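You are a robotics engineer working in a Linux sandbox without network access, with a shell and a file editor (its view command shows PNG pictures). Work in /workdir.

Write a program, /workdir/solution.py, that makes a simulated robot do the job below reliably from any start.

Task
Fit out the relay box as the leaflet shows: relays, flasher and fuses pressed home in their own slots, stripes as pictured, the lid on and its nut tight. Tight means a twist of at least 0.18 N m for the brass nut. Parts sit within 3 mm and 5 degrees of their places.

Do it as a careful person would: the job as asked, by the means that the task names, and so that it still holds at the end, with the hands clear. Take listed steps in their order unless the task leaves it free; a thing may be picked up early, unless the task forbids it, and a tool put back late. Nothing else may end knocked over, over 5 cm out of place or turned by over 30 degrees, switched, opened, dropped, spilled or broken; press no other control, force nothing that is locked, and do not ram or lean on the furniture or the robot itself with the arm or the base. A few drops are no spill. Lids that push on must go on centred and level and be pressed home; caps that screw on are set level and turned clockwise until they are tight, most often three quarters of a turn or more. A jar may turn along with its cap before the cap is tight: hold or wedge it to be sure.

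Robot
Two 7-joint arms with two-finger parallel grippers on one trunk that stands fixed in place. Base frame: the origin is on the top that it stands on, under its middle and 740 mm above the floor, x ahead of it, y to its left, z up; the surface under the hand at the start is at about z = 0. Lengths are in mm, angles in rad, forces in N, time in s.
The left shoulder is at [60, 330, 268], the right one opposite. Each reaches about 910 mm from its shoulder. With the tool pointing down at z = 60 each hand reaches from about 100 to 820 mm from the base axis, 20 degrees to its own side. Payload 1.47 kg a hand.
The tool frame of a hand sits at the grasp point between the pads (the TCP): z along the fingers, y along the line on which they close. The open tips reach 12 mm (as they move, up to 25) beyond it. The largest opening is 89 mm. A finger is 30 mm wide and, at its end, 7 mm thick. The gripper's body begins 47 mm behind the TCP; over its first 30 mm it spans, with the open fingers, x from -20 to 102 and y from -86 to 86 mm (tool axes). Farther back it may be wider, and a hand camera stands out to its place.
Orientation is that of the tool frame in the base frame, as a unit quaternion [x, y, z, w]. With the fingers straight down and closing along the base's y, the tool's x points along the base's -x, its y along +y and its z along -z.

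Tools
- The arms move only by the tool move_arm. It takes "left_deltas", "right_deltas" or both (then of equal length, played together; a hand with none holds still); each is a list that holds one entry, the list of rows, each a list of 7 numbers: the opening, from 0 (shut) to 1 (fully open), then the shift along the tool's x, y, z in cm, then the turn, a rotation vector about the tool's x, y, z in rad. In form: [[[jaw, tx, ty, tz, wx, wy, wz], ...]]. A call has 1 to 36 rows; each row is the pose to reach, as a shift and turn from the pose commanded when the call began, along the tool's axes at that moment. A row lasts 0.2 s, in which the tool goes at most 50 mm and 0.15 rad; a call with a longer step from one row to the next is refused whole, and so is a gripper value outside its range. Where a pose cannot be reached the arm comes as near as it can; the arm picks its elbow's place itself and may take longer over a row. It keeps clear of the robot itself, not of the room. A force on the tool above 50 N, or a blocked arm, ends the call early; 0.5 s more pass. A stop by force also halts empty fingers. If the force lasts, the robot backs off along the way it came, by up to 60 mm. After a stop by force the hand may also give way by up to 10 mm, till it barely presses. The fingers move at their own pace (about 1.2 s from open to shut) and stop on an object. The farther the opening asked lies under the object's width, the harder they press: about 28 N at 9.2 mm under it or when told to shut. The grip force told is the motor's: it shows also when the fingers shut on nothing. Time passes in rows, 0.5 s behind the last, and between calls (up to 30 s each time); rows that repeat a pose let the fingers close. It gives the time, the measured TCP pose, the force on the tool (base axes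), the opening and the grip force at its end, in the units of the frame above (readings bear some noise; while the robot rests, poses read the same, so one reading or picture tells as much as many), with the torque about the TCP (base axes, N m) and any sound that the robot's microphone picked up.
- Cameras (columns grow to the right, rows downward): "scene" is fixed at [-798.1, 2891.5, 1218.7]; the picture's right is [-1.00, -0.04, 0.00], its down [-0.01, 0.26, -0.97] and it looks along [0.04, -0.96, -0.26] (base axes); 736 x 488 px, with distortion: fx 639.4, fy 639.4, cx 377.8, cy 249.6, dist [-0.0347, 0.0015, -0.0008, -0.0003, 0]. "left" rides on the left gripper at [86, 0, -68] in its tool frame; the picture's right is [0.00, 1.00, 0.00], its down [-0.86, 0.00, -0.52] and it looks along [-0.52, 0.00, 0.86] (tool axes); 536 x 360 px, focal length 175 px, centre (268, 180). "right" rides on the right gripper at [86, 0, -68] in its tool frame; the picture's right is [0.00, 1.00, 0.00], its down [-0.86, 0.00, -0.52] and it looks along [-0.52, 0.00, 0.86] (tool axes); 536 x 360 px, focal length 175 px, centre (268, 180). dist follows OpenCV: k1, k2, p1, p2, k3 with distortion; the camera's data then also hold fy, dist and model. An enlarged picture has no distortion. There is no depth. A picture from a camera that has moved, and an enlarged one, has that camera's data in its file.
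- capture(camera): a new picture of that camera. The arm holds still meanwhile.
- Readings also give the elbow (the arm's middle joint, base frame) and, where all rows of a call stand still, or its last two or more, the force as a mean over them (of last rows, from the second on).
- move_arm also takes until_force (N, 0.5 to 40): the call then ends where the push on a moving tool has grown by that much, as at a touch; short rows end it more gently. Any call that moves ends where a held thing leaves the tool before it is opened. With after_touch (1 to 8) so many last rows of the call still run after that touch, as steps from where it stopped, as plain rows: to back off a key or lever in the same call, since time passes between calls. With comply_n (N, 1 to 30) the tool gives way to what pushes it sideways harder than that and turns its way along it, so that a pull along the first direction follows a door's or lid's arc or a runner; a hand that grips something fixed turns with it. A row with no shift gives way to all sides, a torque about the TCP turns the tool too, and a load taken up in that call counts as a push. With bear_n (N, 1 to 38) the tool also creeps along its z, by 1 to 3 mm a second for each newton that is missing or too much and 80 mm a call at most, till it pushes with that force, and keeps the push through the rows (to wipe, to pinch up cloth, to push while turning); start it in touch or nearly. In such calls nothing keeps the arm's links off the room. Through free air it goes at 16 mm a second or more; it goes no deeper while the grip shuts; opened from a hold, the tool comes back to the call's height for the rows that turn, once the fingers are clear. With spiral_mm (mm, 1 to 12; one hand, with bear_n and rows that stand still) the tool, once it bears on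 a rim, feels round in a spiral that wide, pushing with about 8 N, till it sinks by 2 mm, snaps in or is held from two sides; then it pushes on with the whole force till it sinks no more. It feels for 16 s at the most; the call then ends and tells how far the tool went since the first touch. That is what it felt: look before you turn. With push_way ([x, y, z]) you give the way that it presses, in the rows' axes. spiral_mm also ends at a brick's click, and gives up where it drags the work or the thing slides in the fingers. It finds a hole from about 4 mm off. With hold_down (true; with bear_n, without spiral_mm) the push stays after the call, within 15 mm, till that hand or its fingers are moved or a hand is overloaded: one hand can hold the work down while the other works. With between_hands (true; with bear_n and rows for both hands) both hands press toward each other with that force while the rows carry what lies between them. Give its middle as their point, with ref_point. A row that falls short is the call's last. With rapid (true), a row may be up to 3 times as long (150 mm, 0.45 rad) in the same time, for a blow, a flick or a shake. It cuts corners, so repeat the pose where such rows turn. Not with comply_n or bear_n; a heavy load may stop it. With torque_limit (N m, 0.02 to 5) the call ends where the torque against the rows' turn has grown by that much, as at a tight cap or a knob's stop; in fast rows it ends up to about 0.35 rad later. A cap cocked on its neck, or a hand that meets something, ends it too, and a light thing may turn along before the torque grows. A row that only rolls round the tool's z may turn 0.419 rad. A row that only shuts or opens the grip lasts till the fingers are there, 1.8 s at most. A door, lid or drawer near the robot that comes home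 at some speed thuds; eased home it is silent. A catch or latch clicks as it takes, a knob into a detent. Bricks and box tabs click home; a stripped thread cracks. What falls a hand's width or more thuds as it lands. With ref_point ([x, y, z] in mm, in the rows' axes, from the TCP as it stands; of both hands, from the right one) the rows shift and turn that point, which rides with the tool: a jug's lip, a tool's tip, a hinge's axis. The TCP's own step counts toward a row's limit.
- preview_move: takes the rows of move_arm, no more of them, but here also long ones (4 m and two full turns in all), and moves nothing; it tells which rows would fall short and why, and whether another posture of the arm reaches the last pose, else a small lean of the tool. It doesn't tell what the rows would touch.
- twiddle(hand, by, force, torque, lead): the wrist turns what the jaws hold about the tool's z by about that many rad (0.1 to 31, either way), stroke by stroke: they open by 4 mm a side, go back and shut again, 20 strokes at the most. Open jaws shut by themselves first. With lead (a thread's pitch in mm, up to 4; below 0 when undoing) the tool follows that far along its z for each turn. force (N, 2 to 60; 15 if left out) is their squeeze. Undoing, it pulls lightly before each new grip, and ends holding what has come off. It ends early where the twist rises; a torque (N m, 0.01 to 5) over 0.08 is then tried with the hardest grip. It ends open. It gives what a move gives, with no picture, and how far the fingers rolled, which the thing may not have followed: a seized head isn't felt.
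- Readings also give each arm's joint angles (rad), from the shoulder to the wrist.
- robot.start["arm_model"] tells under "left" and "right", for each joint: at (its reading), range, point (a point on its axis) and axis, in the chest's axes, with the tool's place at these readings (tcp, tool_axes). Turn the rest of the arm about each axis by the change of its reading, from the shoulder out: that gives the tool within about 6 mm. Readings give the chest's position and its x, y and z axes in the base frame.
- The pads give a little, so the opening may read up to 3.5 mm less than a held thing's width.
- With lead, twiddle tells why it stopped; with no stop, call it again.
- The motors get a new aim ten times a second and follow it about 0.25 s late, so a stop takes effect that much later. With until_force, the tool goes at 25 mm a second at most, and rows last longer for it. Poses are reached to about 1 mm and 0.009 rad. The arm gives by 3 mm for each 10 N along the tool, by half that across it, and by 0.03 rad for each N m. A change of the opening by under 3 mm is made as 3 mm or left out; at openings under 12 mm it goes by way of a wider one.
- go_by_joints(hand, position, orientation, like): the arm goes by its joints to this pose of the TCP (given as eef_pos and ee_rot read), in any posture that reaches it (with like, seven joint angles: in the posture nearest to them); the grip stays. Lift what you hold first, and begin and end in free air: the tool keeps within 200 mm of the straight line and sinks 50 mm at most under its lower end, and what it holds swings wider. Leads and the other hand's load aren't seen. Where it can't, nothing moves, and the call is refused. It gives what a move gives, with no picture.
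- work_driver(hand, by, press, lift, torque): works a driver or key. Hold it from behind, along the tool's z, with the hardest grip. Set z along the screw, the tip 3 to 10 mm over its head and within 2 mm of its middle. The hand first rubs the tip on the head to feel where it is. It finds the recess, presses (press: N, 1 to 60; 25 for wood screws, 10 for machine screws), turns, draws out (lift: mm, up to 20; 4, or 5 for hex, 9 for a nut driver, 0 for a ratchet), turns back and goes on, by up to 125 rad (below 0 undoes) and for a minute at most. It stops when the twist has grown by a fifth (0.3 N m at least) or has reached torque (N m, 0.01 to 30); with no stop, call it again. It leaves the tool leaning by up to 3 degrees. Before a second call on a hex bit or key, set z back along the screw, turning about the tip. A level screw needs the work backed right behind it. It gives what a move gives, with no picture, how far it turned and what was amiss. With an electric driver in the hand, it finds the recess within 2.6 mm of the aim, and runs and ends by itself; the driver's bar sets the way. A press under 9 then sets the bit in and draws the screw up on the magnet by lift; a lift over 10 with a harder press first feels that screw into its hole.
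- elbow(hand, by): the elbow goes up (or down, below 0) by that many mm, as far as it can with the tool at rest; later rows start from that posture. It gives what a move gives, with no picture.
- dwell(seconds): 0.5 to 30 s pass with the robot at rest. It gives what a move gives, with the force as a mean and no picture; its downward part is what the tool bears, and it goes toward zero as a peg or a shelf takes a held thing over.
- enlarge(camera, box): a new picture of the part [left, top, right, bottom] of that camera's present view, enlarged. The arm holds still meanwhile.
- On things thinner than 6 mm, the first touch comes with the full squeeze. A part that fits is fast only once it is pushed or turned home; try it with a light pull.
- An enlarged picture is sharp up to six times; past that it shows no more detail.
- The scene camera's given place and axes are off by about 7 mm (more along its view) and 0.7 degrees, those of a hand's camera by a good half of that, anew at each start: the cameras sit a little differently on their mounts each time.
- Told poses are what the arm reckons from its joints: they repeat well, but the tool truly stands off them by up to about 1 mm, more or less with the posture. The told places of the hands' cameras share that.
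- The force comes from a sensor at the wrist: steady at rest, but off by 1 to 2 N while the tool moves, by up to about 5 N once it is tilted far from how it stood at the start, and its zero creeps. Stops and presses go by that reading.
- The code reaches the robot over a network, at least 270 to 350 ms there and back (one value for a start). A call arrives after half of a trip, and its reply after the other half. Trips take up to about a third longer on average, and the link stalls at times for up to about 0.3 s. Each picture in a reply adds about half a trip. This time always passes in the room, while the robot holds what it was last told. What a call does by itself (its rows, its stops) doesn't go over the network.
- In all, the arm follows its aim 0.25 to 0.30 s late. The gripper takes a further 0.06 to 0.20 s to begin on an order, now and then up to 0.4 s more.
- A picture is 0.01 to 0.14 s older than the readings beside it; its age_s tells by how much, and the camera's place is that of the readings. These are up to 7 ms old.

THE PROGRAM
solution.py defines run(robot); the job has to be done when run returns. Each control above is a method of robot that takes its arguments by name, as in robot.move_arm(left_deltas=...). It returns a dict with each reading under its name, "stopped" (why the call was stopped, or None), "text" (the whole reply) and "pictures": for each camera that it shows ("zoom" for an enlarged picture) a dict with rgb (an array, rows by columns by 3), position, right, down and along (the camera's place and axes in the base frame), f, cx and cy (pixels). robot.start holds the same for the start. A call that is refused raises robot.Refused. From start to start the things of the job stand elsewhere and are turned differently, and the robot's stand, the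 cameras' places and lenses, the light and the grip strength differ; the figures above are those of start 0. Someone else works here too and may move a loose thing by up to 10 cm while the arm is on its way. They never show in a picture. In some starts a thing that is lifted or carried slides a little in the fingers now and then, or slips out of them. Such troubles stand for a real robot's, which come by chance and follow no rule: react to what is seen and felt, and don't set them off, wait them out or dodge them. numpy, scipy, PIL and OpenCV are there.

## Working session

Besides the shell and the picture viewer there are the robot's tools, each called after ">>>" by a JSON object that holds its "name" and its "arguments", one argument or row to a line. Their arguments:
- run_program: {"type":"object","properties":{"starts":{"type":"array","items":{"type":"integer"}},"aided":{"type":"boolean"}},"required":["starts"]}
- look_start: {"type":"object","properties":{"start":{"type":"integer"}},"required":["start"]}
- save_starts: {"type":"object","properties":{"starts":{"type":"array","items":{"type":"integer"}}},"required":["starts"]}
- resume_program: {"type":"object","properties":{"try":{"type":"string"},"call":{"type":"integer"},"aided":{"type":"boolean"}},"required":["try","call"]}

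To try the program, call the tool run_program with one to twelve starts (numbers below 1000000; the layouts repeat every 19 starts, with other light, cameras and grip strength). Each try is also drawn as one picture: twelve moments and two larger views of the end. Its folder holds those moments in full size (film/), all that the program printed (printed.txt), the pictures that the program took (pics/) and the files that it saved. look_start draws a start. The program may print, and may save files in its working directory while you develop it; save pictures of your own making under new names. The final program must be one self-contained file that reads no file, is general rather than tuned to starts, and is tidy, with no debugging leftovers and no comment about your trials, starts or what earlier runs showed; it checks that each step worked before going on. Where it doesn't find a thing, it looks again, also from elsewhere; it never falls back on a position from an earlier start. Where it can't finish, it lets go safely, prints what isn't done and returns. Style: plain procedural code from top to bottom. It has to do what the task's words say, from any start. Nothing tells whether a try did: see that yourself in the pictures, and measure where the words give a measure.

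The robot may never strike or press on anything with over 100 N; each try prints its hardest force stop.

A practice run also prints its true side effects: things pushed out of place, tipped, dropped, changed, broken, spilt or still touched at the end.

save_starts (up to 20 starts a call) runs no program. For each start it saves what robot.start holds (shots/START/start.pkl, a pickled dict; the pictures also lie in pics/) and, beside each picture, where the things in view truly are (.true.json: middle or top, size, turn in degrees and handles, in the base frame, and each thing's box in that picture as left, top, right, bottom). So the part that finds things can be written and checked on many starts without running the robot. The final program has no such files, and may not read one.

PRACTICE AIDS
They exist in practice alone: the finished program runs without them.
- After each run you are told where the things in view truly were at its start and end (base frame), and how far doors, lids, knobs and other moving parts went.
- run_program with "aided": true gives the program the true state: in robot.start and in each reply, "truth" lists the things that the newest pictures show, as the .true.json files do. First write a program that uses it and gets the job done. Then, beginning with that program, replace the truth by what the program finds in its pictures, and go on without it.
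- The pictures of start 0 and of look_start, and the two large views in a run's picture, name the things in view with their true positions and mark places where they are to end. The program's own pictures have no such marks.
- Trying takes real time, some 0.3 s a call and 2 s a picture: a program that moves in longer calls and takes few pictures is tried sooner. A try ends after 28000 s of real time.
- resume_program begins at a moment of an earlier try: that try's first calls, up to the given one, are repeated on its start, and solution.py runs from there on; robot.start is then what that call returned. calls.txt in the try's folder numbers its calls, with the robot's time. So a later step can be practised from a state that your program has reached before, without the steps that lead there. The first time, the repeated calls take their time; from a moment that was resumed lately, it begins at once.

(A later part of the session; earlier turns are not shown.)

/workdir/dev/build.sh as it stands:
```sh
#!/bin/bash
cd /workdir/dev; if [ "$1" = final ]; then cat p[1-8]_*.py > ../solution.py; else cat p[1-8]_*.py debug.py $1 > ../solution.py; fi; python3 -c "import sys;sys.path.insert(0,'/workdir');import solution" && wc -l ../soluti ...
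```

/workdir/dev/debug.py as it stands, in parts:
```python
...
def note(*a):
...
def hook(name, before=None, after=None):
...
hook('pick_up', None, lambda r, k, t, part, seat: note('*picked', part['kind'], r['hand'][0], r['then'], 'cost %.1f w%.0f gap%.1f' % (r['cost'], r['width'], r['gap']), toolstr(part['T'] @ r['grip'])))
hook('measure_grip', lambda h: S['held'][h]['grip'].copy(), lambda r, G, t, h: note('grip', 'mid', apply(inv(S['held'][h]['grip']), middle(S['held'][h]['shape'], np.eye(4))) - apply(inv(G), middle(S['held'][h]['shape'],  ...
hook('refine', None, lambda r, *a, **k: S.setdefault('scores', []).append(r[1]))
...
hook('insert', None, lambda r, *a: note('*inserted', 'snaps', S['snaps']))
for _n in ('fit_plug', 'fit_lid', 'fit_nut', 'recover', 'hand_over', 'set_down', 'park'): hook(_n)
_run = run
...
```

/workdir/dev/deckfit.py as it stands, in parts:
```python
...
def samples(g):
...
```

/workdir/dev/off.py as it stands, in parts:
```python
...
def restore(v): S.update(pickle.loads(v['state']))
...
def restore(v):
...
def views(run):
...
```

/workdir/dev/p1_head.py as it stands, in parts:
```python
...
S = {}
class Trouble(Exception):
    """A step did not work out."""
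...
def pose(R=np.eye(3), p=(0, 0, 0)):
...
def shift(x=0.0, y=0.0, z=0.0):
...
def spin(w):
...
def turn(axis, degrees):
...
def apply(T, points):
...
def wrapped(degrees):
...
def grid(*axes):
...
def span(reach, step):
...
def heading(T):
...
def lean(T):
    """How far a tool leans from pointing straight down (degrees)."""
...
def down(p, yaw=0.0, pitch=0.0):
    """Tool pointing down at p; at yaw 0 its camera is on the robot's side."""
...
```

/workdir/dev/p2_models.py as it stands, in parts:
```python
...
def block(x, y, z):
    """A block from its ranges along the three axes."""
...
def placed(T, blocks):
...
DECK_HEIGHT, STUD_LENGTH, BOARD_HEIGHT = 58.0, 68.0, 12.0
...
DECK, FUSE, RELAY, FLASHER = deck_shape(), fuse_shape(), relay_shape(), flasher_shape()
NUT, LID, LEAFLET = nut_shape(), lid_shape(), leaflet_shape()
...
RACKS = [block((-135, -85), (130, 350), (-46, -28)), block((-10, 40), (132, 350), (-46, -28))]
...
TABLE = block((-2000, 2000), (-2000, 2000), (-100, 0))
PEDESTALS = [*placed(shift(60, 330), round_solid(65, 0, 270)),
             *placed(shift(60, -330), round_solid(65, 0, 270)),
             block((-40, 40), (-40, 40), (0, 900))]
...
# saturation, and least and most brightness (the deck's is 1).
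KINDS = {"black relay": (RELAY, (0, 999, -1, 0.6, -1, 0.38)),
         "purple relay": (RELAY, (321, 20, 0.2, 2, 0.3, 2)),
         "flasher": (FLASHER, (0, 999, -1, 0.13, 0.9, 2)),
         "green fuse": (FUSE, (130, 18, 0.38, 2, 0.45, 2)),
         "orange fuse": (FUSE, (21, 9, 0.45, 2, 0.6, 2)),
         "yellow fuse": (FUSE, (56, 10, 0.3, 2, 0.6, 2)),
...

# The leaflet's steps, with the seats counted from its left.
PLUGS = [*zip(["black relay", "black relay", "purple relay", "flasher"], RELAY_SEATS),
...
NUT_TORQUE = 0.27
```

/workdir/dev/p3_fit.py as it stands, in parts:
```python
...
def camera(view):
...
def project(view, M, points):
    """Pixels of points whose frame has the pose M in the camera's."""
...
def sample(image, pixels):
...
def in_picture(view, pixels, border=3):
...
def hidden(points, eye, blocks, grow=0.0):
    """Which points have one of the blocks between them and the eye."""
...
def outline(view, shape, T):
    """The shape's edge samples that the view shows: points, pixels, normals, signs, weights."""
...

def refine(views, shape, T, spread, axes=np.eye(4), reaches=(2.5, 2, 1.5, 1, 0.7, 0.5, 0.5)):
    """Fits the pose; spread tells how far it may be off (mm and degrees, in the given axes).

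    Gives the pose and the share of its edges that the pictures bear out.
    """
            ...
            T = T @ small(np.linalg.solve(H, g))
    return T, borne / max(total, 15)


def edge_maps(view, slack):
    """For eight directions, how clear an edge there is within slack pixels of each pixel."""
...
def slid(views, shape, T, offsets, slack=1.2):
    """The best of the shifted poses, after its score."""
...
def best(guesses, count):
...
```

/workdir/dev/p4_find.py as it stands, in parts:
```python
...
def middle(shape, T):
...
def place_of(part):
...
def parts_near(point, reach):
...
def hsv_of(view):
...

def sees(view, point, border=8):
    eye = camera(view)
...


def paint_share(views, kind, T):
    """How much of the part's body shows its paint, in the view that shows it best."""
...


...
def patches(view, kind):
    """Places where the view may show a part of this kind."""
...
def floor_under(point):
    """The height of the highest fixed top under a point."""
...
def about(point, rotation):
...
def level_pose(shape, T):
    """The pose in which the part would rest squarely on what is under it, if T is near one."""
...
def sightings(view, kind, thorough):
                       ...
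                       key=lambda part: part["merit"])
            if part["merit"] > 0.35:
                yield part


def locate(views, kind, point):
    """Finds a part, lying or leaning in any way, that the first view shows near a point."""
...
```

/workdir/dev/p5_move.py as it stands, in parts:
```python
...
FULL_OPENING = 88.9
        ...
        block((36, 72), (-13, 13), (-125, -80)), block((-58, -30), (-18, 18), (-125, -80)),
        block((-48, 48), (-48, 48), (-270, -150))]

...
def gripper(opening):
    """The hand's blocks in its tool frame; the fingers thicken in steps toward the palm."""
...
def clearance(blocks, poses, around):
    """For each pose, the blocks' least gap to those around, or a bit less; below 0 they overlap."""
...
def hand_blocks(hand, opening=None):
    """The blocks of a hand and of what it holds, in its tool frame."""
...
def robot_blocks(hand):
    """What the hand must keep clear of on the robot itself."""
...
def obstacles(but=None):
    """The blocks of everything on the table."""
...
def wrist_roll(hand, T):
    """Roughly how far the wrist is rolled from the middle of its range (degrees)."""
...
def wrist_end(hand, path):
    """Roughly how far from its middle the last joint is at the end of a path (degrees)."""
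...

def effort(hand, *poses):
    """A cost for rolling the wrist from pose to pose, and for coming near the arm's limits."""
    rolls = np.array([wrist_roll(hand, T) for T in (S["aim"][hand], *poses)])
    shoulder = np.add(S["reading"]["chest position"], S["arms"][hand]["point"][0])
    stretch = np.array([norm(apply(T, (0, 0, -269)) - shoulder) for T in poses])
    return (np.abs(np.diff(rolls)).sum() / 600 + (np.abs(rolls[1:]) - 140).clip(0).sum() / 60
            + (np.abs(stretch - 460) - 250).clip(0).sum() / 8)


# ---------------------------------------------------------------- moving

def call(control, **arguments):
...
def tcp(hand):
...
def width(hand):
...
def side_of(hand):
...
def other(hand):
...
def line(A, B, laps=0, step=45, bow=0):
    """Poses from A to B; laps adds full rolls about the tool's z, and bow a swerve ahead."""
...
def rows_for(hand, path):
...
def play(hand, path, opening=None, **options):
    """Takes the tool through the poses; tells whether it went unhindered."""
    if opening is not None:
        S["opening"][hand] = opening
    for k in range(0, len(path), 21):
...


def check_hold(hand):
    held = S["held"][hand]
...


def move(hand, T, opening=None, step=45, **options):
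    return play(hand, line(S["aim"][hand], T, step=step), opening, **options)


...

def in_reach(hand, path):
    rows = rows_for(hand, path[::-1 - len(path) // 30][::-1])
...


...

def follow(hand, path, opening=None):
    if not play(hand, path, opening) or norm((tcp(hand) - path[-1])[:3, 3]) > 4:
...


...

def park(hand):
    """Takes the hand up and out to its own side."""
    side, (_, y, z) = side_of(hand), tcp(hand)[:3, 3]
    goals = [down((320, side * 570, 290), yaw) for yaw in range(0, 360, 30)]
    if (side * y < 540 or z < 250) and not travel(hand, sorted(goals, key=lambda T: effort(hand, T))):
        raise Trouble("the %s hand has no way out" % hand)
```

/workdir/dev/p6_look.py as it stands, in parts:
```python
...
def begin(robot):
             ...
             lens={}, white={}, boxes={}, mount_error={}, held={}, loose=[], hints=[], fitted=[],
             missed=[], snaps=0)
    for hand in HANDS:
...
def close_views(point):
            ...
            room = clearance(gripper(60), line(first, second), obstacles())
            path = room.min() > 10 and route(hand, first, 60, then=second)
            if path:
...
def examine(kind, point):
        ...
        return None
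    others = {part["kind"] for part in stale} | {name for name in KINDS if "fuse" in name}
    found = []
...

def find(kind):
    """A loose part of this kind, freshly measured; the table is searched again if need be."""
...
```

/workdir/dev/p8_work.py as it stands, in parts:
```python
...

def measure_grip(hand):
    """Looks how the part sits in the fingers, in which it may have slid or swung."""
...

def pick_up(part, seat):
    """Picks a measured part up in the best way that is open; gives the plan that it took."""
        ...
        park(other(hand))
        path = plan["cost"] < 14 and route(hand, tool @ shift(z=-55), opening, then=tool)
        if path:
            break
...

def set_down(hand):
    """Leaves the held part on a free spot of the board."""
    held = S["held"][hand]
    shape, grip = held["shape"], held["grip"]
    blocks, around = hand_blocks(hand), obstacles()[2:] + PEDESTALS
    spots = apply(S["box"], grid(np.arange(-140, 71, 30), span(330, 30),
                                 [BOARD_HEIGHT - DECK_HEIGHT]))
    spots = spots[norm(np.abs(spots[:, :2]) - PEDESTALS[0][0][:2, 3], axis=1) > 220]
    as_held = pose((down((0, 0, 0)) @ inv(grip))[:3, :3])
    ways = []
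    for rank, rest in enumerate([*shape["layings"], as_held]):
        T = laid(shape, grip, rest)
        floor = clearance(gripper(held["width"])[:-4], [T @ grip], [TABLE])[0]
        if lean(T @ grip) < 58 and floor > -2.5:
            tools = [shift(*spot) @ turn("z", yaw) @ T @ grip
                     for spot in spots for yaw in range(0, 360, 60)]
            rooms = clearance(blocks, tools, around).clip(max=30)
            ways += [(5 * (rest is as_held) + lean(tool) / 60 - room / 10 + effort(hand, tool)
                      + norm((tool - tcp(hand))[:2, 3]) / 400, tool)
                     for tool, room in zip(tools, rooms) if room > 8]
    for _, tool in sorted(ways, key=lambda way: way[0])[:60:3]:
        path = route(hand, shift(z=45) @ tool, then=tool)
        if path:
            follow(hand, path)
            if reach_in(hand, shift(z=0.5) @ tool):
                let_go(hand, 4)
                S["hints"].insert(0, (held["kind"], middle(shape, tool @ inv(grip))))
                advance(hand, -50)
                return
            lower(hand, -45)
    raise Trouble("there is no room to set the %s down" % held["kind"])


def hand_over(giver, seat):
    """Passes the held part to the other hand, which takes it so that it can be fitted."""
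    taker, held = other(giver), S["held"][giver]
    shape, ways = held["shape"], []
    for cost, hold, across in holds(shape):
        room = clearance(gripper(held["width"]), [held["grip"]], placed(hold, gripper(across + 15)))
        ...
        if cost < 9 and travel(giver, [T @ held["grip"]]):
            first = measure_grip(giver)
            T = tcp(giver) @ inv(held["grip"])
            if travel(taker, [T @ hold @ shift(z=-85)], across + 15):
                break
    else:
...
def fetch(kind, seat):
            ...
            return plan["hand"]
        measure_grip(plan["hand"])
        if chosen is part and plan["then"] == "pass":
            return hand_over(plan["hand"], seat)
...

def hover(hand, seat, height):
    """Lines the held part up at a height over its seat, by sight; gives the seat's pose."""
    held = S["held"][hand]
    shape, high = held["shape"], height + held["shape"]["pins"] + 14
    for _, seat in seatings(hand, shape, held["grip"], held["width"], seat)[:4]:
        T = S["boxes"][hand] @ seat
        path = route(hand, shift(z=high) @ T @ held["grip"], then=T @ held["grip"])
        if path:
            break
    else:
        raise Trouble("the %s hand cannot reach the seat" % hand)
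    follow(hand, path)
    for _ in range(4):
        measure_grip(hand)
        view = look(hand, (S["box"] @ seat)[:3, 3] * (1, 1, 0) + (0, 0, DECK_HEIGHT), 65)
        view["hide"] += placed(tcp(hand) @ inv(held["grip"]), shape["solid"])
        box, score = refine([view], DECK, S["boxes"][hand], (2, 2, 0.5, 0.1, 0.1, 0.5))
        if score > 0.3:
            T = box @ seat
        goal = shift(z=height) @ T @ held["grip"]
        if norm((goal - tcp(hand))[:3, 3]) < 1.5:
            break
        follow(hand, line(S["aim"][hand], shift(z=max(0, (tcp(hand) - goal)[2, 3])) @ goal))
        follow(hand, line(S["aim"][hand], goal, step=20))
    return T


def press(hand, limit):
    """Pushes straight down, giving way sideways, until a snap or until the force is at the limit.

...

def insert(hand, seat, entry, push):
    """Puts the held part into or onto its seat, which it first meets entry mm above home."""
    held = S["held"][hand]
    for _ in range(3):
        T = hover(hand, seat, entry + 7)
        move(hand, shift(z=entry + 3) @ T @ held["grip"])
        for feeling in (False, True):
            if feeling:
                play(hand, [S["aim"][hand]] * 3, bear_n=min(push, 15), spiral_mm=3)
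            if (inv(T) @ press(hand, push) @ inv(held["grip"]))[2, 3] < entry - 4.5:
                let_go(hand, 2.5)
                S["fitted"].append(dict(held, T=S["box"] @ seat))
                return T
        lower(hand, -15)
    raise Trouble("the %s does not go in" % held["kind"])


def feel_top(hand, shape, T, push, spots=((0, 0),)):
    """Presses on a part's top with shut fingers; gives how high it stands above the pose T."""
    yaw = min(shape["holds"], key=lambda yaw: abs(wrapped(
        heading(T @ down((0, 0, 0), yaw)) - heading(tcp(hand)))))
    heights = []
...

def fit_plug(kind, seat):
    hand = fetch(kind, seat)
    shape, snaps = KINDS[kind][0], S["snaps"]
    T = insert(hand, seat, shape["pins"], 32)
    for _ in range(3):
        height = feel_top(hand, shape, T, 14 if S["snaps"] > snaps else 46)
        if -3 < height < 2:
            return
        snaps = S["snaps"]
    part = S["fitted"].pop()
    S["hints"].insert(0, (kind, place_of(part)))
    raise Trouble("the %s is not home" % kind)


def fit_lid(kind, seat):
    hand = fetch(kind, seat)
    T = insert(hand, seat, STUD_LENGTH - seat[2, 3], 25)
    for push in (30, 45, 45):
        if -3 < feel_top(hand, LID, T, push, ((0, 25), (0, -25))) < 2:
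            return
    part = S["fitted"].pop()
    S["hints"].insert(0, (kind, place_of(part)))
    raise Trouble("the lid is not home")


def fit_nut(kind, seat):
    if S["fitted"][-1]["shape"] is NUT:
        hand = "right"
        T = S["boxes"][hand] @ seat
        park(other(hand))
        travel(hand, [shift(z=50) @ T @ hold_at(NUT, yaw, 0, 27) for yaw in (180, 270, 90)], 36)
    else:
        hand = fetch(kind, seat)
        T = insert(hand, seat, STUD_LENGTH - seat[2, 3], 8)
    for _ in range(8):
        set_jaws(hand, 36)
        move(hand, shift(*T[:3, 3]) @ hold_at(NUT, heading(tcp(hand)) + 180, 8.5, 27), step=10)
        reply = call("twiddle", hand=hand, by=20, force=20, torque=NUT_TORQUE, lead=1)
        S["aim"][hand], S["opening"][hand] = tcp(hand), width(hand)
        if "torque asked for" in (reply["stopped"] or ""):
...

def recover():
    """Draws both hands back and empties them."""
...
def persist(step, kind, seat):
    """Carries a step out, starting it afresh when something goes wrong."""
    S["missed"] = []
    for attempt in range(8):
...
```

View /workdir/v/a.png

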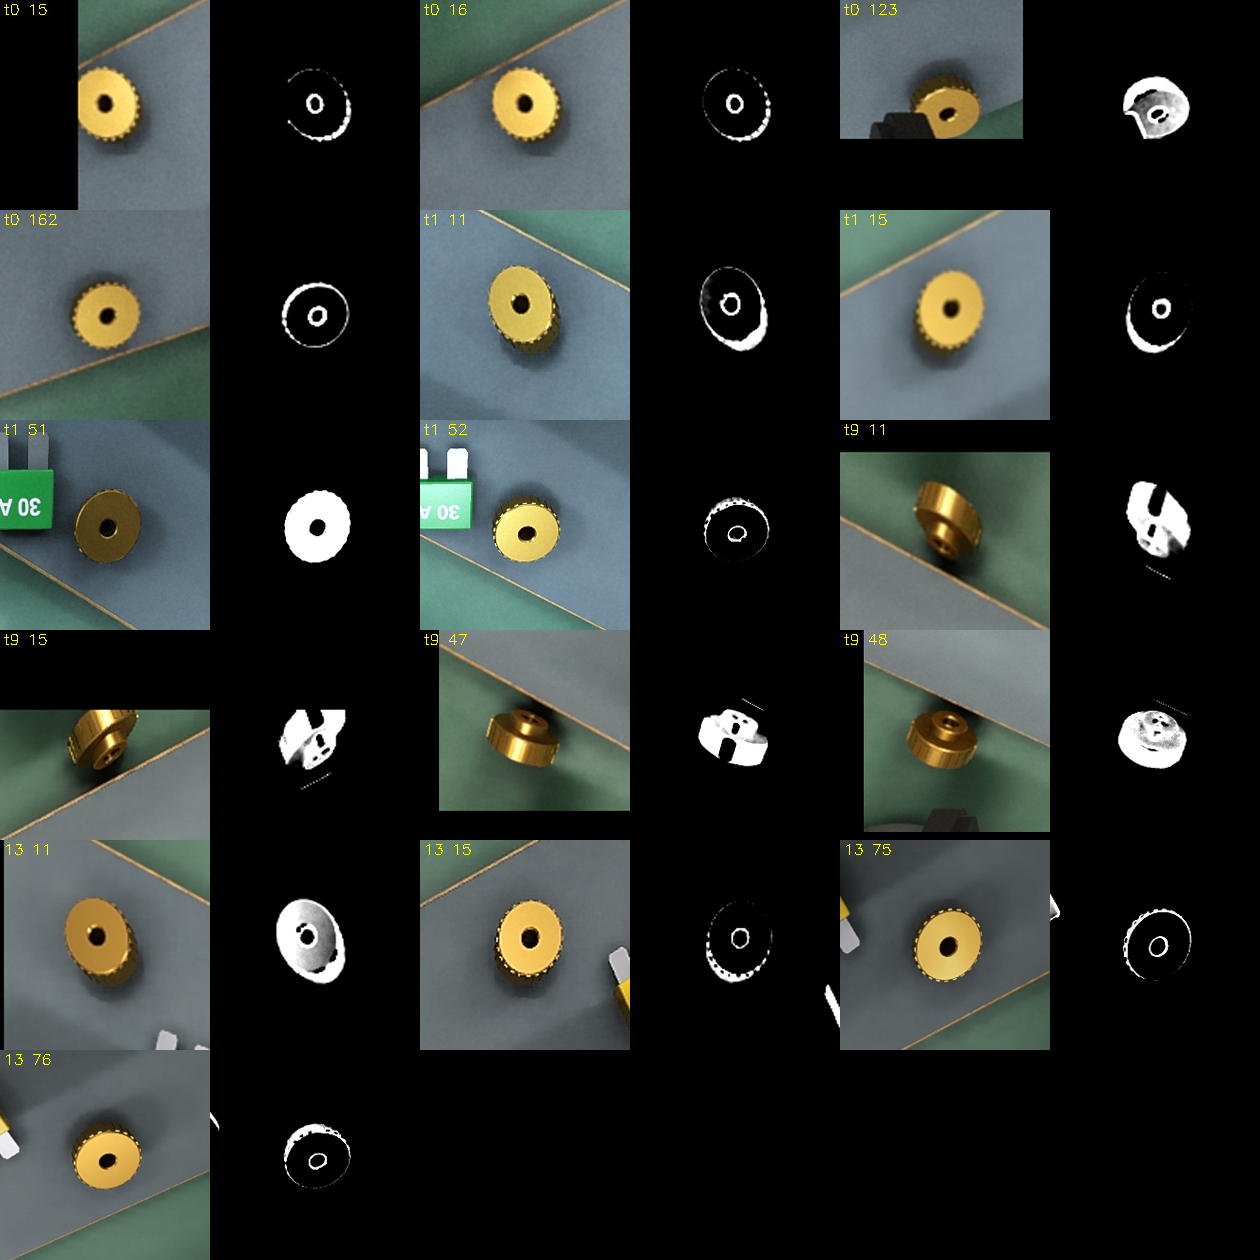

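```bash
cd /workdir && cat > dev/t7.py <<'E'
exec(open('/workdir/dev/off.py').read())
from collections import defaultdict
names=['green fuse','orange fuse','yellow fuse','blue fuse','yellow fuse','red fuse']
for run in sys.argv[1:]:
    V=views(run); D=defaultdict(list)
    for i,v in enumerate(V):
        if v['name'] not in('survey','close_views'): continue
        restore(v); hsv=hsv_of(v); M=inv(camera(v)); eye=camera(v)[:3,3]
        def take(k,pts):
            px=project(v,M,pts); ok=in_picture(v,px)&~hidden(pts,eye,v['hide'],-0.8)
            if ok.sum()>5: D[k].append(np.median(sample(hsv,px[ok]),axis=0))
        if i>45:
          for B,half in placed(S['box'],RACKS):
            take('wood top',apply(B,grid((-.85,.85),np.linspace(-.9,.9,20),[1])*half))
            for s in (-1,1):
                pts=apply(B,grid([s],np.linspace(-.9,.9,20),[0])*half)
                if (eye-pts[0])@B[:3,0]*s>60: take('wood side',pts)
        for p in S['loose']:
            if p['merit']>.75 and p['kind']!='lid':
                sh=p['shape']; take(p['kind'],apply(p['T'],grid(*[(-0.6, 0, 0.6)] * 3) * (*sh["half"], sh["height"] / 2)+(0,0,sh['height']/2))+(0,0,3))
    print(run,S['white'])
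    for k in sorted(D):
        a=np.array(D[k]); 
        if 'red' in k: a[:,0]=wrapped(a[:,0])
        print('  %-13s'%k,len(a),*[np.percentile(a[:,j],[3,50,97]).round(2 if j else 0) for j in range(3)])
    del V
E
python3 dev/t7.py 010_start0 010_start1 010_start9 010_start13
```

```text
010_start0 {'right': array([153. , 157. , 163.5]), 'left': array([182., 184., 188.])}
  black relay   4 [35. 50. 59.] [0.02 0.03 0.05] [0.25 0.36 0.37]
  blue fuse     8 [220. 222. 224.] [0.55 0.78 0.8 ] [1.01 1.14 1.33]
  flasher       6 [36. 39. 53.] [0.01 0.03 0.39] [0.88 1.13 1.39]
  green fuse    2 [130. 131. 132.] [0.3  0.49 0.69] [0.99 1.17 1.36]
  orange fuse   7 [21. 24. 27.] [0.66 0.84 0.86] [1.38 1.4  1.4 ]
  purple relay  5 [319. 320. 350.] [0.41 0.43 0.51] [0.4  0.8  0.92]
  red fuse      12 [-58.  -3.  -2.] [0.22 0.76 0.86] [1.24 1.31 1.39]
  wood side     21 [30. 33. 34.] [0.57 0.6  0.64] [0.37 0.64 0.71]
  wood top      73 [35. 36. 38.] [0.44 0.48 0.51] [1.13 1.3  1.4 ]
  yellow fuse   7 [49. 50. 57.] [0.57 0.82 0.9 ] [1.29 1.4  1.6 ]
010_start1 {'right': array([152.5, 158.5, 165. ]), 'left': array([163. , 181. , 197.5])}
  black relay   4 [148. 176. 210.] [0.02 0.02 0.02] [0.27 0.36 0.36]
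  blue fuse     10 [216. 220. 222.] [0.2  0.75 0.8 ] [1.13 1.27 1.29]
  flasher       6 [34. 45. 52.] [0.03 0.06 0.43] [0.93 1.26 1.47]
  green fuse    2 [132. 132. 132.] [0.33 0.43 0.52] [0.78 0.95 1.11]
  orange fuse   9 [21. 21. 22.] [0.32 0.59 0.87] [1.33 1.5  1.55]
  purple relay  5 [318. 319. 349.] [0.4  0.43 0.49] [0.4  0.86 0.88]
  red fuse      11 [-118.   -3.   -2.] [0.29 0.82 0.86] [1.19 1.31 1.48]
  wood side     5 [32. 33. 34.] [0.59 0.59 0.6 ] [0.52 0.58 0.68]
  wood top      16 [35. 37. 38.] [0.42 0.45 0.49] [1.22 1.39 1.51]
  yellow fuse   15 [46. 50. 51.] [0.41 0.8  0.91] [1.29 1.47 1.51]
010_start9 {'right': array([172., 171., 169.]), 'left': array([184.5, 182.5, 180. ])}
  black relay   4 [29. 31. 35.] [0.03 0.04 0.07] [0.25 0.36 0.39]
  blue fuse     6 [219. 222. 229.] [0.14 0.61 0.71] [0.87 1.3  1.41]
  flasher       6 [ 35.  58. 213.] [0.01 0.03 0.39] [0.87 1.19 1.41]
  green fuse    3 [128. 130. 130.] [0.24 0.57 0.69] [0.81 1.1  1.36]
  orange fuse   7 [20. 23. 28.] [0.43 0.74 0.84] [1.36 1.38 1.38]
  purple relay  5 [319. 321. 350.] [0.35 0.43 0.51] [0.4  0.85 0.9 ]
  red fuse      4 [-3. -2. -2.] [0.68 0.85 0.86] [1.13 1.31 1.36]
  wood side     5 [32. 32. 33.] [0.57 0.58 0.62] [0.59 0.61 0.63]
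  wood top      19 [34. 36. 43.] [0.38 0.46 0.53] [1.13 1.34 1.38]
  yellow fuse   16 [50. 55. 61.] [0.43 0.8  0.92] [1.2  1.38 1.4 ]
010_start13 {'right': array([143. , 141.5, 143.5]), 'left': array([153.5, 152.5, 154. ])}
  black relay   4 [ 29.  44. 301.] [0.04 0.04 0.07] [0.27 0.32 0.36]
  blue fuse     2 [222. 222. 223.] [0.77 0.78 0.79] [1.38 1.38 1.38]
  flasher       6 [ 37. 134. 223.] [0.   0.03 0.42] [0.84 1.27 1.47]
  green fuse    7 [129. 131. 132.] [0.58 0.71 0.74] [0.91 1.06 1.11]
  orange fuse   8 [20. 22. 23.] [0.81 0.89 0.91] [1.47 1.59 1.65]
  purple relay  4 [320. 320. 321.] [0.41 0.44 0.49] [0.81 0.84 0.89]
  red fuse      5 [-3. -2.  3.] [0.25 0.78 0.81] [1.18 1.41 1.62]
  wood side     2 [33. 34. 35.] [0.59 0.59 0.6 ] [0.62 0.64 0.66]
  wood top      8 [35. 37. 38.] [0.45 0.48 0.5 ] [1.29 1.4  1.51]
  yellow fuse   9 [47. 51. 56.] [0.3  0.85 0.88] [1.1  1.48 1.66]
```

```bash
cd /workdir && python3 - <<'E'
import re
def sub(f,a,b,n=1):
    s=open('dev/'+f).read(); assert s.count(a)>=1,(f,a); 
    if n==1: assert s.count(a)==1,(f,a,s.count(a))
    open('dev/'+f,'w').write(s.replace(a,b))
def between(f,a,b,new):
    s=open('dev/'+f).read(); i=s.index(a); j=s.index(b,i) if b else len(s)
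    open('dev/'+f,'w').write(s[:i]+new+s[j:])
open('dev/ed.py','w').write('''def sub(f,a,b,n=1):
    s=open('/workdir/dev/'+f).read(); assert s.count(a)==n,(f,a,s.count(a))
    open('/workdir/dev/'+f,'w').write(s.replace(a,b))
def between(f,a,b,new):
    s=open('/workdir/dev/'+f).read(); i=s.index(a); j=s.index(b,i) if b else len(s)
    open('/workdir/dev/'+f,'w').write(s[:i]+new+s[j:])
''')
# paints
between('p2_models.py','KINDS = {','# The leaflet\'s steps','''KINDS = {"black relay": (RELAY, (0, 999, -1, 0.6, -1, 0.42)),
         "purple relay": (RELAY, (321, 20, 0.2, 2, 0.3, 2)),
         "flasher": (FLASHER, (0, 999, -1, 0.13, 0.9, 2)),
         "green fuse": (FUSE, (130, 12, 0.33, 2, 0.45, 2)),
         "orange fuse": (FUSE, (21, 8, 0.3, 2, 0.6, 2)),
         "yellow fuse": (FUSE, (54, 9, 0.25, 2, 0.6, 2)),
         "blue fuse": (FUSE, (222, 14, 0.42, 2, 0.62, 2)),
         "red fuse": (FUSE, (-2, 11, 0.3, 2, 0.55, 2)),
         "lid": (LID, (0, 999, -1, 0.1, 0.25, 0.62)),
         "nut": (NUT, (41, 6.5, 0.55, 2, 0.25, 2))}

''')
# refine with least
sub('p3_fit.py','''def refine(views, shape, T, spread, axes=np.eye(4), reaches=(2.5, 2, 1.5, 1, 0.7, 0.5, 0.5)):''',
'''def refine(views, shape, T, spread, axes=np.eye(4), least=15,
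           reaches=(2.5, 2, 1.5, 1, 0.7, 0.5, 0.5)):''')
sub('p3_fit.py','''    Gives the pose and the share of its edges that the pictures bear out.''','''    Gives the pose and the share of its edges that the pictures bear out, counting at least
    so many edge samples.''')
sub('p3_fit.py','''    return T, borne / max(total, 15)


def edge_maps''','''    return T, borne / max(total, least)


def edge_maps''')
between('p4_find.py','def sees(','def paint_share','')
sub('p4_find.py','if part["merit"] > 0.35:','if part["merit"] > 0.42:')
# moving
sub('p5_move.py','block((-48, 48), (-48, 48), (-270, -150))]','block((-60, 60), (-60, 60), (-330, -150))]')
between('p5_move.py','def effort(','# ---------------------------------------------------------------- moving','''def effort(hand, *poses):
    """A cost for rolling the wrist from pose to pose, and for coming near the arm's limits."""
    rolls = np.array([wrist_roll(hand, T) for T in (S["aim"][hand], *poses)])
    wrists = np.array([apply(T, (0, 0, -269)) for T in poses]) - S["reading"]["chest position"]
    stretch, apart = (norm(wrists - S["arms"][each]["point"][0], axis=1)
                      for each in (hand, other(hand)))
    return (np.abs(np.diff(rolls)).sum() / 600 + (np.abs(rolls[1:]) - 140).clip(0).sum() / 60
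            + (np.abs(stretch - 460) - 250).clip(0).sum() / 8 + (210 - apart).clip(0).sum() / 25)


''')
between('p5_move.py','def in_reach(','def follow(','''def shortfall(hand, path):
    """Why the arm could not follow the path, if it could not."""
    reply = call("preview_move", **rows_for(hand, path[::-1 - len(path) // 34][::-1]))
    return None if "every row is in reach" in reply else reply["text"]


def route(hand, T, opening=None, then=()):
    """A free way to T, if there is one and the hand can go on from there through then; else None.

    It rises straight up, crosses above all loose things, if need be in a bow away from the
    trunk, and comes straight down.
    """
    A, blocks, robot = S["aim"][hand], hand_blocks(hand, opening), robot_blocks(hand)
    onward = [P for ends in zip([T, *then], then) for P in line(*ends)]
    room = min(8, clearance(blocks, [A], robot)[0] - 1)
    if (clearance(blocks, [T], obstacles())[0] < 1
            or clearance(blocks, [T] + onward, robot).min() <= room):
        return None
    around = obstacles() + [block((-2000, 2000), (-2000, 2000), (0, 70))]
    ends = {laps: wrist_end(hand, line(A, T, laps)) for laps in (0, 1, -1)}
    for laps in sorted((laps for laps in ends if ends[laps] < 260), key=ends.get):
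        faults = []
        for height, bow in ((0, 0), (140, 0), (190, 0), (140, 90), (230, 90), (290, 0), (330, 130)):
            up, over = (shift(z=max(0, height - P[2, 3])) @ P for P in (A, T))
            rise = line(A, up) + [up] if up[2, 3] > A[2, 3] else []
            fall = [over] + line(over, T) if over[2, 3] > T[2, 3] else []
            path = rise + line(up, over, laps, bow=bow) + fall
            crossing = [up] + line(up, over, laps, 20, bow)
            if (clearance(blocks, crossing, around).min() > 15
                    and clearance(blocks, path + crossing, robot).min() > room):
                faults.append(shortfall(hand, path + onward))
                if not faults[-1]:
                    return path
                if len(faults) == 4 or "7 at its end" in faults[-1]:
                    break
    return None


''')
between('p5_move.py','def park(',None,'''def park(hand):
    """Takes the hand up and out to its own side, from where its camera watches the box."""
    side = side_of(hand)
    goals = [down((330, side * y, z), -side * yaw, -25)
             for y, z, yaw in ((500, 400, 90), (540, 370, 115), (520, 330, 65))]
    if all(norm((T - tcp(hand))[:3, 3]) > 5 for T in goals):
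        if not travel(hand, goals, FULL_OPENING):
            raise Trouble("the %s hand has no way out" % hand)
''')
sub('p6_look.py','route(hand, first, 60, then=second)','route(hand, first, 60, then=[second])')
between('p6_look.py','    others = {part["kind"] for part in stale}','def find(','''    others = {part["kind"] for part in stale} | {name for name in KINDS if "fuse" in name} | {"nut"}
    found = []
    for name in [kind, *sorted(others - {kind})]:
        tried = []
        for pair in (views, views[::-1]):
            for place in sorted(patches(pair[0], name), key=lambda place: norm(place - point))[:4]:
                if (norm((place - point)[:2]) < 75 and not parts_near(place, 14)
                        and all(norm(place - before) > 14 for before in tried)):
                    tried.append(place)
                    part = locate(pair, name, place)
                    if part["merit"] > 0.55 and not parts_near(place_of(part), 12):
                        S["loose"].append(part)
                        found += [part] * (name == kind)
    return min(found, key=lambda part: norm(place_of(part) - point), default=None)


''')
between('p5_move.py','def check_hold(','def move(','''def leave(part, T):
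    """Notes about where a part has been left; it is the first of its kind to be sought."""
    S["loose"].append(dict(part, T=T, merit=2))


def check_hold(hand):
    held = S["held"][hand]
    if held and width(hand) < held["width"] - 6:
        S["held"][hand], T = None, tcp(hand) @ inv(held["grip"])
        centre = middle(held["shape"], T)
        leave(held, shift(z=floor_under(centre) + 9 - centre[2]) @ T)
        raise Trouble("the %s slipped out of the fingers" % held["kind"])


''')
E
python3 - <<'E'
exec(open('/workdir/dev/off.py').read())
for side in (1,-1):
    T=down((330,side*500,400),-side*90,-25); print(T.round(2))
E
```

```text
[[ -0.     1.     0.   330.  ]
 [  0.91   0.    -0.42 500.  ]
 [ -0.42   0.    -0.91 400.  ]
 [  0.     0.     0.     1.  ]]
[[  -0.     -1.      0.    330.  ]
 [  -0.91    0.      0.42 -500.  ]
 [  -0.42    0.     -0.91  400.  ]
 [   0.      0.      0.      1.  ]]
```

```bash
cd /workdir && python3 - <<'E'
exec(open('dev/ed.py').read())
sub('p5_move.py','''    if opening is not None:
        S["opening"][hand] = opening''','''    if opening is not None and not S["held"][hand]:
        S["opening"][hand] = opening''')
between('p8_work.py','def measure_grip(','def pick_up(','''def held_pose(hand):
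    return tcp(hand) @ inv(S["held"][hand]["grip"])


def deck_in(view, hand):
    """The box as one view has it, past what the hand holds."""
    view = dict(view, hide=view["hide"] + placed(held_pose(hand), S["held"][hand]["shape"]["solid"]))
    known = S["boxes"][view["hand"]]
    box, score = refine([view], DECK, known, (2, 2, 0.7, 0.1, 0.1, 0.4))
    return box if score > 0.3 else known


def measure_grip(hand, box):
    """Looks with both cameras how the part sits in the fingers, where it may have slid or swung.

    The other hand's view is tied to this hand's by the deck, which this one sees at box.
    """
    held, tool, T = S["held"][hand], tcp(hand), held_pose(hand)
    shape, centre = held["shape"], middle(held["shape"], T)
    views = [look(hand, centre, 22 + max(shape["half"])),
             look(other(hand), (2 * centre + box[:3, 3]) / 3, 100)]
    views[1]["told"] = box @ inv(deck_in(views[1], hand)) @ views[1]["told"]
    least = sum(outline(view, shape, T)[4].sum() for view in views)
    offsets = grid(span(10, 1), [0], span(12, 1)) @ tool[:3, :3].T
    swung = [slid(views, shape, about(centre, pose(spin(tool[:3, 1] * angle))) @ T, offsets)
             for angle in np.radians(span(40, 5))]
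    fits = [refine(views, shape, guess, (3, 0.7, 3, 1, 5, 1), tool, least)
            for guess in best(swung, 3)]
    T, score = refine(views, shape, T, (2, 0.5, 1.5, 0.5, 1, 0.5), tool, least)
    T, score = max([(T, score + 0.07)] + fits, key=lambda fit: fit[1])
    if score * min(1, 0.6 + paint_share(views, held["kind"], T)) < 0.4:
        raise Trouble("the %s does not sit properly in the fingers" % held["kind"])
    held["grip"] = inv(T) @ tool
    return views[0]


''')
sub('p8_work.py','''        path = plan["cost"] < 14 and route(hand, tool @ shift(z=-55), opening, then=tool)''',
'''        path = plan["cost"] < 14 and route(hand, tool @ shift(z=-55), opening,
                                           then=[tool, shift(z=max(45, 145 - tool[2, 3])) @ tool])''')
between('p8_work.py','def set_down(','def hand_over(','''def set_down(hand):
    """Leaves the held part on a free spot of the board, away from where it has lain before."""
    held = S["held"][hand]
    shape, grip = held["shape"], held["grip"]
    blocks, around = hand_blocks(hand), obstacles()[2:] + PEDESTALS
    spots = apply(S["box"], grid(np.arange(-140, 71, 30), span(330, 30),
                                 [BOARD_HEIGHT - DECK_HEIGHT]))
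    spots = spots[norm(np.abs(spots[:, :2]) - PEDESTALS[0][0][:2, 3], axis=1) > 220]
    as_held = pose((down((0, 0, 0)) @ inv(grip))[:3, :3])
    S["used"].append(held["T"][:3, 3])
    ways = []
    for rest in [*shape["layings"], as_held]:
        T = laid(shape, grip, rest)
        floor = clearance(gripper(held["width"])[:-4], [T @ grip], [TABLE])[0]
        if lean(T @ grip) < 58 and floor > -2.5 or rest is as_held:
            tools = [shift(*spot) @ turn("z", yaw) @ T @ grip
                     for spot in spots for yaw in range(0, 360, 60)]
            rooms = clearance(blocks, tools, around).clip(max=30)
            ways += [(5 * (rest is as_held) + lean(tool) / 60 - room / 10 + effort(hand, tool)
                      + (norm((S["used"] - tool[:3, 3])[:, :2], axis=1) < 60).sum()
                      + norm((tool - tcp(hand))[:2, 3]) / 400, tool)
                     for tool, room in zip(tools, rooms) if room > 8]
    for _, tool in sorted(ways, key=lambda way: way[0])[:90:3]:
        path = route(hand, shift(z=45) @ tool, then=[tool])
        if path:
            follow(hand, path)
            lower(hand, 55, step=5, until_force=4)
            if (tcp(hand) - tool)[2, 3] < 14:
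                lower(hand, -0.7)
                leave(held, held_pose(hand))
                let_go(hand, 4)
                advance(hand, -50)
                return
            lower(hand, -30)
    raise Trouble("there is no room to set the %s down" % held["kind"])


''')
sub('p8_work.py','''            first = measure_grip(giver)
            T = tcp(giver) @ inv(held["grip"])
            if travel(taker, [T @ hold @ shift(z=-85)], across + 15):
                break''','''            first, T = measure_grip(giver, S["boxes"][giver]), held_pose(giver)
            room = clearance(gripper(held["width"]), [held["grip"]],
                             placed(hold, gripper(across + 15)))
            path = room[0] > -0.5 and route(taker, T @ hold @ shift(z=-85), across + 15)
            if path:
                follow(taker, path, across + 15)
                break''')
sub('p8_work.py','''        measure_grip(plan["hand"])
''','')
between('p8_work.py','def hover(','def press(','''def hover(hand, seat, height):
    """Lines the held part up at a height over its seat, by sight; gives the seat's pose."""
    held = S["held"][hand]
    shape, high = held["shape"], height + held["shape"]["pins"] + 14
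    park(other(hand))
    for _, seat in seatings(hand, shape, held["grip"], held["width"], seat)[:4]:
        T = S["boxes"][hand] @ seat
        path = route(hand, shift(z=high) @ T @ held["grip"], then=[T @ held["grip"]])
        if path:
            break
    else:
        raise Trouble("the %s hand cannot reach the seat" % hand)
    follow(hand, path)
    for _ in range(5):
        box = deck_in(look(hand, T[:3, 3] * (1, 1, 0) + (0, 0, DECK_HEIGHT), 65), hand)
        measure_grip(hand, box)
        T = box @ seat
        goal = shift(z=height) @ T @ held["grip"]
        if lean(goal) > 30 or clearance(gripper(held["width"]), [T @ held["grip"]], obstacles()) < 0:
            raise Trouble("the %s is held too badly to be fitted" % held["kind"])
        if norm((goal - tcp(hand))[:3, 3]) < 1.5:
            break
        over = line(S["aim"][hand], shift(z=max(0, (tcp(hand) - goal)[2, 3])) @ goal, step=5)
        if not play(hand, over + line(over[-1], goal, step=5), until_force=8):
            raise Trouble("the %s met something over its seat" % held["kind"])
    return T


''')
between('p8_work.py','def insert(','def feel_top(','''def insert(hand, seat, entry, push):
    """Puts the held part into or onto its seat, which it first meets entry mm above home."""
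    held = S["held"][hand]
    for _ in range(3):
        T = hover(hand, seat, entry + 7)
        move(hand, shift(z=entry + 3) @ T @ held["grip"])
        for feeling in (False, True):
            if feeling:
                play(hand, [S["aim"][hand]] * 3, bear_n=min(push, 12), spiral_mm=3)
            snaps = S["snaps"]
            if (inv(T) @ press(hand, min(push, 12)) @ inv(held["grip"]))[2, 3] < entry - 2.8:
                if push > 12 and S["snaps"] == snaps:
                    press(hand, push)
                let_go(hand, 2.5)
                S["fitted"].append(dict(held, T=S["box"] @ seat, hand=hand))
                return T
        lower(hand, -15)
    raise Trouble("the %s does not go in" % held["kind"])


''')
between('p8_work.py','def fit_plug(','def recover(','''def fit_plug(kind, seat):
    hand = fetch(kind, seat)
    shape, snaps = KINDS[kind][0], S["snaps"]
    T = insert(hand, seat, shape["pins"], 32)
    for push in (44, 47, 48.5):
        if -3 < feel_top(hand, shape, T, 14 if S["snaps"] > snaps else push) < 2:
            return
        snaps = S["snaps"]
    leave(S["fitted"].pop(), T)
    raise Trouble("the %s is not home" % kind)


def fit_lid(kind, seat):
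    hand = fetch(kind, seat)
    T = insert(hand, seat, STUD_LENGTH - seat[2, 3], 25)
    for push in (30, 44, 48):
        if -3 < feel_top(hand, LID, T, push, ((0, 25), (0, -25))) < 2:
            return
    leave(S["fitted"].pop(), T)
    raise Trouble("the lid is not home")


def fit_nut(kind, seat):
    hand = fetch(kind, seat)
    T = insert(hand, seat, STUD_LENGTH - seat[2, 3], 8)
    for _ in range(8):
        set_jaws(hand, 36)
        move(hand, shift(*T[:3, 3]) @ hold_at(NUT, heading(tcp(hand)) + 180, 8.5, 27), step=10)
        reply = call("twiddle", hand=hand, by=20, force=20, torque=NUT_TORQUE, lead=1)
        S["aim"][hand], S["opening"][hand] = tcp(hand), width(hand)
        if "torque asked for" in (reply["stopped"] or ""):
            if feel_top(hand, NUT, T, 6) < 2:
                return
            break
    leave(S["fitted"].pop(), T)
    raise Trouble("the nut is not tight")


''')
sub('p8_work.py','S["missed"] = []','S["missed"], S["used"] = [], []')
sub('p6_look.py','missed=[], snaps=0','missed=[], used=[], snaps=0')
# debug hooks
sub('debug.py',"""hook('measure_grip', lambda h: S['held'][h]['grip'].copy(), lambda r, G, t, h: note('grip',""","""def truemid(h):
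    c = middle(S['held'][h]['shape'], held_pose(h)); T = held_pose(h); c = apply(T, (0, 0, (S['held'][h]['shape']['height'] - S['held'][h]['shape']['pins']) / 2))
    return [np.round(tcp(h)[:3, :3].T @ (t['centre'] - c), 1) for t in S.get('truth_now', []) if norm(t['centre'] - c) < 16][:1]
hook('press', None, lambda r, k, t, h, lim: S['held'][h] and note('pressed', lim, 'height %.1f' % ((r @ inv(S['held'][h]['grip']))[2, 3] - 58)))
hook('measure_grip', lambda h, b: S['held'][h]['grip'].copy(), lambda r, G, t, h, b: note('grip', 'err', *truemid(h),""")
sub('debug.py',"for _n in ('fit_plug',","for _n in ('travel', 'fit_plug',")
E
dev/build.sh; sed -n 1,80p dev/mock.py
```

```text
1742 ../solution.py
import sys,traceback;sys.path.insert(0,'/workdir/dev')
exec(open('/workdir/dev/off.py').read())
from lay import truth
exec(open('/workdir/dev/kin2.py').read())
def tool(T): return '%s lean%.0f cam%.0f' % (np.round(T[:3, 3]), lean(T), np.degrees(np.arctan2(-T[1, 0], -T[0, 0])))
class Mock:
    class Refused(Exception): pass
    def __init__(s,n):
        s.start=pickle.load(open(f'/workdir/shots/{n}/start.pkl','rb')); s.r=dict(s.start); s.n=0; s.rows=0
    def move_arm(s,left_deltas=None,right_deltas=None,**o):
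        h='left' if left_deltas else 'right'; rows=(left_deltas or right_deltas)[0]; s.n+=1; s.rows+=len(rows)
        assert 1<=len(rows)<=36
        A=tcp(h); q=np.array(s.r[h+'_joint angles'],float); prev=A
        for r in rows:
            T=A@small(np.r_[np.array(r[1:4])*10,r[4:]]); D=inv(prev)@T; prev=T
            assert norm(D[:3,3])<50.01 and norm(rotvec(D))<.1501,(D,)
            for _ in range(6):
                F,P,ax=arm_pose(h,q); miss=np.r_[(T-F)[:3,3]/300,cv2.Rodrigues(T[:3,:3]@F[:3,:3].T)[0].ravel()]
                J=np.vstack([np.cross(ax,F[:3,3]-P).T/300,ax.T]); Ji=J.T@inv(J@J.T+1e-3*np.eye(6)); q+=Ji@miss+(np.eye(7)-Ji@J)@(-.1*q*[0,0,1,0,1,0,0])
        s.r=dict(s.r); s.r.update({h+'_eef_pos':T[:3,3],h+'_ee_rot':Rotation.from_matrix(T[:3,:3]).as_quat(),h+'_joint angles':q,h+'_grip_width':max(rows[-1][0]*88.9,s.w.get(h,0) if rows[-1][0]==0 else 0),'text':'','stopped':None})
        return s.r
    def preview_move(s,**a): s.n+=1; return {'every row is in reach':'','text':''}
    def twiddle(s,**a): return dict(s.r,stopped='torque asked for')
def world(n):
    T=truth(n); b=[t for t in T if t['name']=='relay box'][0]['centre']; parts=[]; k=0; rng=np.random.default_rng(n)
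    F=[t for t in json.load(open(f'/workdir/shots/{n}/pics/000_left.true.json'))['things'] if t['name']=='blade fuse']
    F+=[t for t in T if t['name']=='blade fuse' and all(t['centre']!=f['centre'] for f in F)]
    for t,(kind,_) in zip(F,PLUGS[4:]):
        parts.append((kind,shift(*t['centre'][:2],t['centre'][2]-.55)@turn('z',t['yaw'])@turn('y',t['tilt'])@turn('z',90)@shift(z=-4.45)))
    for t in T:
        c=t['centre']; kind={'lamp relay':'black relay','horn relay':'purple relay','flasher can':'flasher'}.get(t['name'])
        if kind: parts.append((kind,shift(*c[:2],30)@turn('z',t['yaw']+90)))
        if t['name']=='clear lid': parts.append(('lid',shift(*c[:2],64)@turn('z',t['yaw']+90)))
        if t['name']=='brass nut': parts.append(('nut',shift(*c)@turn('z',t['yaw'])@turn('y',t['tilt'])@shift(z=-7.5)))
    return shift(*b[:2],58),[dict(kind=k,shape=KINDS[k][0],T=T,merit=1,views=[]) for k,T in parts]
import json
def begin(robot):
    S.update(robot=robot, reading=robot.start, arms=robot.start["arm_model"], aim={h:tcp(h) for h in ()}, opening={}, held={h:None for h in HANDS}, hints=[], fitted=[], missed=[], snaps=0)
    for h in HANDS: S['aim'][h],S['opening'][h]=tcp(h),width(h)
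    S['box'],S['loose']=world(N); S['boxes']={h:S['box'] for h in HANDS}; S['leaflet']=S['box']@shift(125,0,-58); robot.w={}
    for h in HANDS: move(h, down((380, 270 * side_of(h), 380), 25 * side_of(h), 15))
    if ONLY: 
        for k,seat in PLUGS[:4]:
            p=[p for p in S['loose'] if p['kind']==k][0]; forget(p); S['fitted'].append(dict(p,T=S['box']@seat))
        del PLUGS[:4]
def look(*a): return {'hide':[]}
def refine(views,shape,T,*a,**k): return T,1
def measure_grip(h): pass
def find(kind):
    P=[p for p in S['loose'] if p['kind']==kind]
    if not P: raise SystemExit
    if not close_views(place_of(P[0])): print('   no close views',kind)
    return P[0]
def grip_part(h,a): S['robot'].w[h]=a; set_jaws(h,0); return True
def press(h,l):
    held=S['held'][h]; lower(h,{id(LID):28,id(NUT):12}.get(id(held['shape']),14) if held else 14); return tcp(h)
_pick=pick_up
def pick_up(part,seat):
    t=time.process_time(); p=_pick(part,seat); T=part['T']@p['grip']
    if p['cost']>float(sys.argv[3]): print('  ',part['kind'],p['hand'][0],p['then'],'cost %.1f w%.0f gap%.1f'%(p['cost'],p['width'],p['gap']),tool(T),'%.1fs'%(time.process_time()-t))
    return p
_let=let_go
def let_go(h,gap):
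    held=S['held'][h]; _let(h,gap); S['robot'].w[h]=0
    if gap==4:
        T=tcp(h)@inv(held['grip']); print('   laid',tool(tcp(h)),np.round(T[:3,2],2))
        if held['shape'] is NUT: T=shift(*T[:2,3],12)
        S['loose'].append(dict(held,T=T))
ONLY=False
for N in range(int(sys.argv[1]),int(sys.argv[2])):
    R=Mock(N); t=time.process_time()
    try: run(R)
    except SystemExit: pass
    print(N,'calls',R.n,'rows',R.rows,'cpu %.0f'%(time.process_time()-t),flush=True)
```

```bash
cd /workdir && python3 - <<'E'
exec(open('dev/ed.py').read())
sub('p5_move.py','dict(part, T=T, merit=2)','dict(part, T=T, merit=2, views=[])')
sub('mock.py','def measure_grip(h): pass','def measure_grip(h,b): pass\ndef deck_in(v,h): return S["box"]')
sub('mock.py','missed=[], snaps=0','missed=[], used=[], snaps=0')
sub('mock.py',"""        if held['shape'] is NUT: T=shift(*T[:2,3],12)
        S['loose'].append(dict(held,T=T))
""","""        S['loose'][-1]['T']=level_pose(held['shape'],shift(z=9)@T) if level_pose(held['shape'],shift(z=9)@T) is not None else shift(z=9)@T
""")
sub('mock.py',"    P=[p for p in S['loose'] if p['kind']==kind]","    P=sorted([p for p in S['loose'] if p['kind']==kind],key=lambda p:-p['merit'])")
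E
(timeout 500 python3 dev/mock.py 0 3 4 > /tmp/m1.txt 2>&1 &) ; timeout 500 python3 dev/mock.py 9 12 4 2>&1 | tail -40; cat /tmp/m1.txt
```

```text
   orange fuse l lay cost 5.0 w34 gap2.5 [265. 286.  41.] lean30 cam160 0.2s
   laid [367. 206.  32.] lean30 cam0 [-0. -1.  0.]
   laid [ 147. -124.   29.] lean0 cam0 [ 0. -1.  0.]
   laid [158. -60.  28.] lean0 cam150 [ 0.87 -0.5   0.  ]
   laid [157.  67.  33.] lean42 cam90 [-0.   -0.95  0.31]
   laid [ 163. -123.   31.] lean15 cam150 [ 0.87 -0.5   0.  ]
   yellow fuse l lay cost 4.0 w29 gap4.5 [251. 323.  40.] lean15 cam-67 0.3s
   laid [ 337. -191.   31.] lean15 cam-90 [-0. -1.  0.]
   laid [153. -62.  28.] lean0 cam30 [-0.87 -0.5   0.  ]
The relay box is fitted out.
9 calls 498 rows 2162 cpu 19
   laid [147.  76.  28.] lean0 cam180 [-0. -1.  0.]
   laid [151.  83.  31.] lean15 cam-30 [-0.87  0.5  -0.  ]
   orange fuse l lay cost 5.5 w34 gap2.5 [260. 278.  38.] lean0 cam150 0.1s
   laid [145. -66.  29.] lean0 cam-180 [-0.  1.  0.]
   blue fuse l lay cost 4.2 w29 gap4.5 [248. 400.  40.] lean15 cam-34 0.2s
   laid [144. -78.  31.] lean15 cam-150 [-0.87 -0.5   0.  ]
blue fuse: the left hand has no way out
blue fuse: the left hand has no way out
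blue fuse: the left hand has no way out
   laid [154.  86.  37.] lean0 cam120 [ 0.43 -0.75 -0.5 ]
   yellow fuse l lay cost 5.4 w34 gap2.5 [365. 289.  38.] lean0 cam-32 0.2s
   laid [145. -74.  29.] lean0 cam-180 [ 0. -1. -0.]
   laid [ 155. -129.   34.] lean15 cam150 [0. 0. 1.]
The relay box is fitted out.
10 calls 478 rows 2013 cpu 31
   laid [ 132. -124.   28.] lean0 cam30 [-0.87 -0.5  -0.  ]
   red fuse l lay cost 6.7 w29 gap4.5 [199. 324.  41.] lean30 cam80 0.3s
   laid [157. -76.  32.] lean30 cam90 [-0.  1. -0.]
The relay box is fitted out.
11 calls 397 rows 1560 cpu 7
   laid [ 211. -136.   29.] lean0 cam180 [0. 1. 0.]
   laid [ 201. -113.   28.] lean0 cam30 [-0.87 -0.5  -0.  ]
   laid [ 295. -321.   34.] lean15 cam-150 [0. 0. 1.]
The relay box is fitted out.
0 calls 392 rows 1483 cpu 29
   laid [207.   5.  28.] lean0 cam90 [-0. -1.  0.]
   laid [ 189. -150.   28.] lean0 cam-150 [-0.87 -0.5   0.  ]
The relay box is fitted out.
1 calls 396 rows 1525 cpu 6
   laid [196.  74.  28.] lean0 cam-150 [-0.87 -0.5   0.  ]
   laid [197.  88.  29.] lean0 cam120 [-0.87 -0.5   0.  ]
   laid [198.  75.  28.] lean0 cam30 [-0.87 -0.5  -0.  ]
   laid [198.  75.  28.] lean0 cam30 [-0.87 -0.5   0.  ]
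   laid [189. 100.  28.] lean0 cam-150 [-0.87 -0.5   0.  ]
2 calls 396 rows 1505 cpu 7
```

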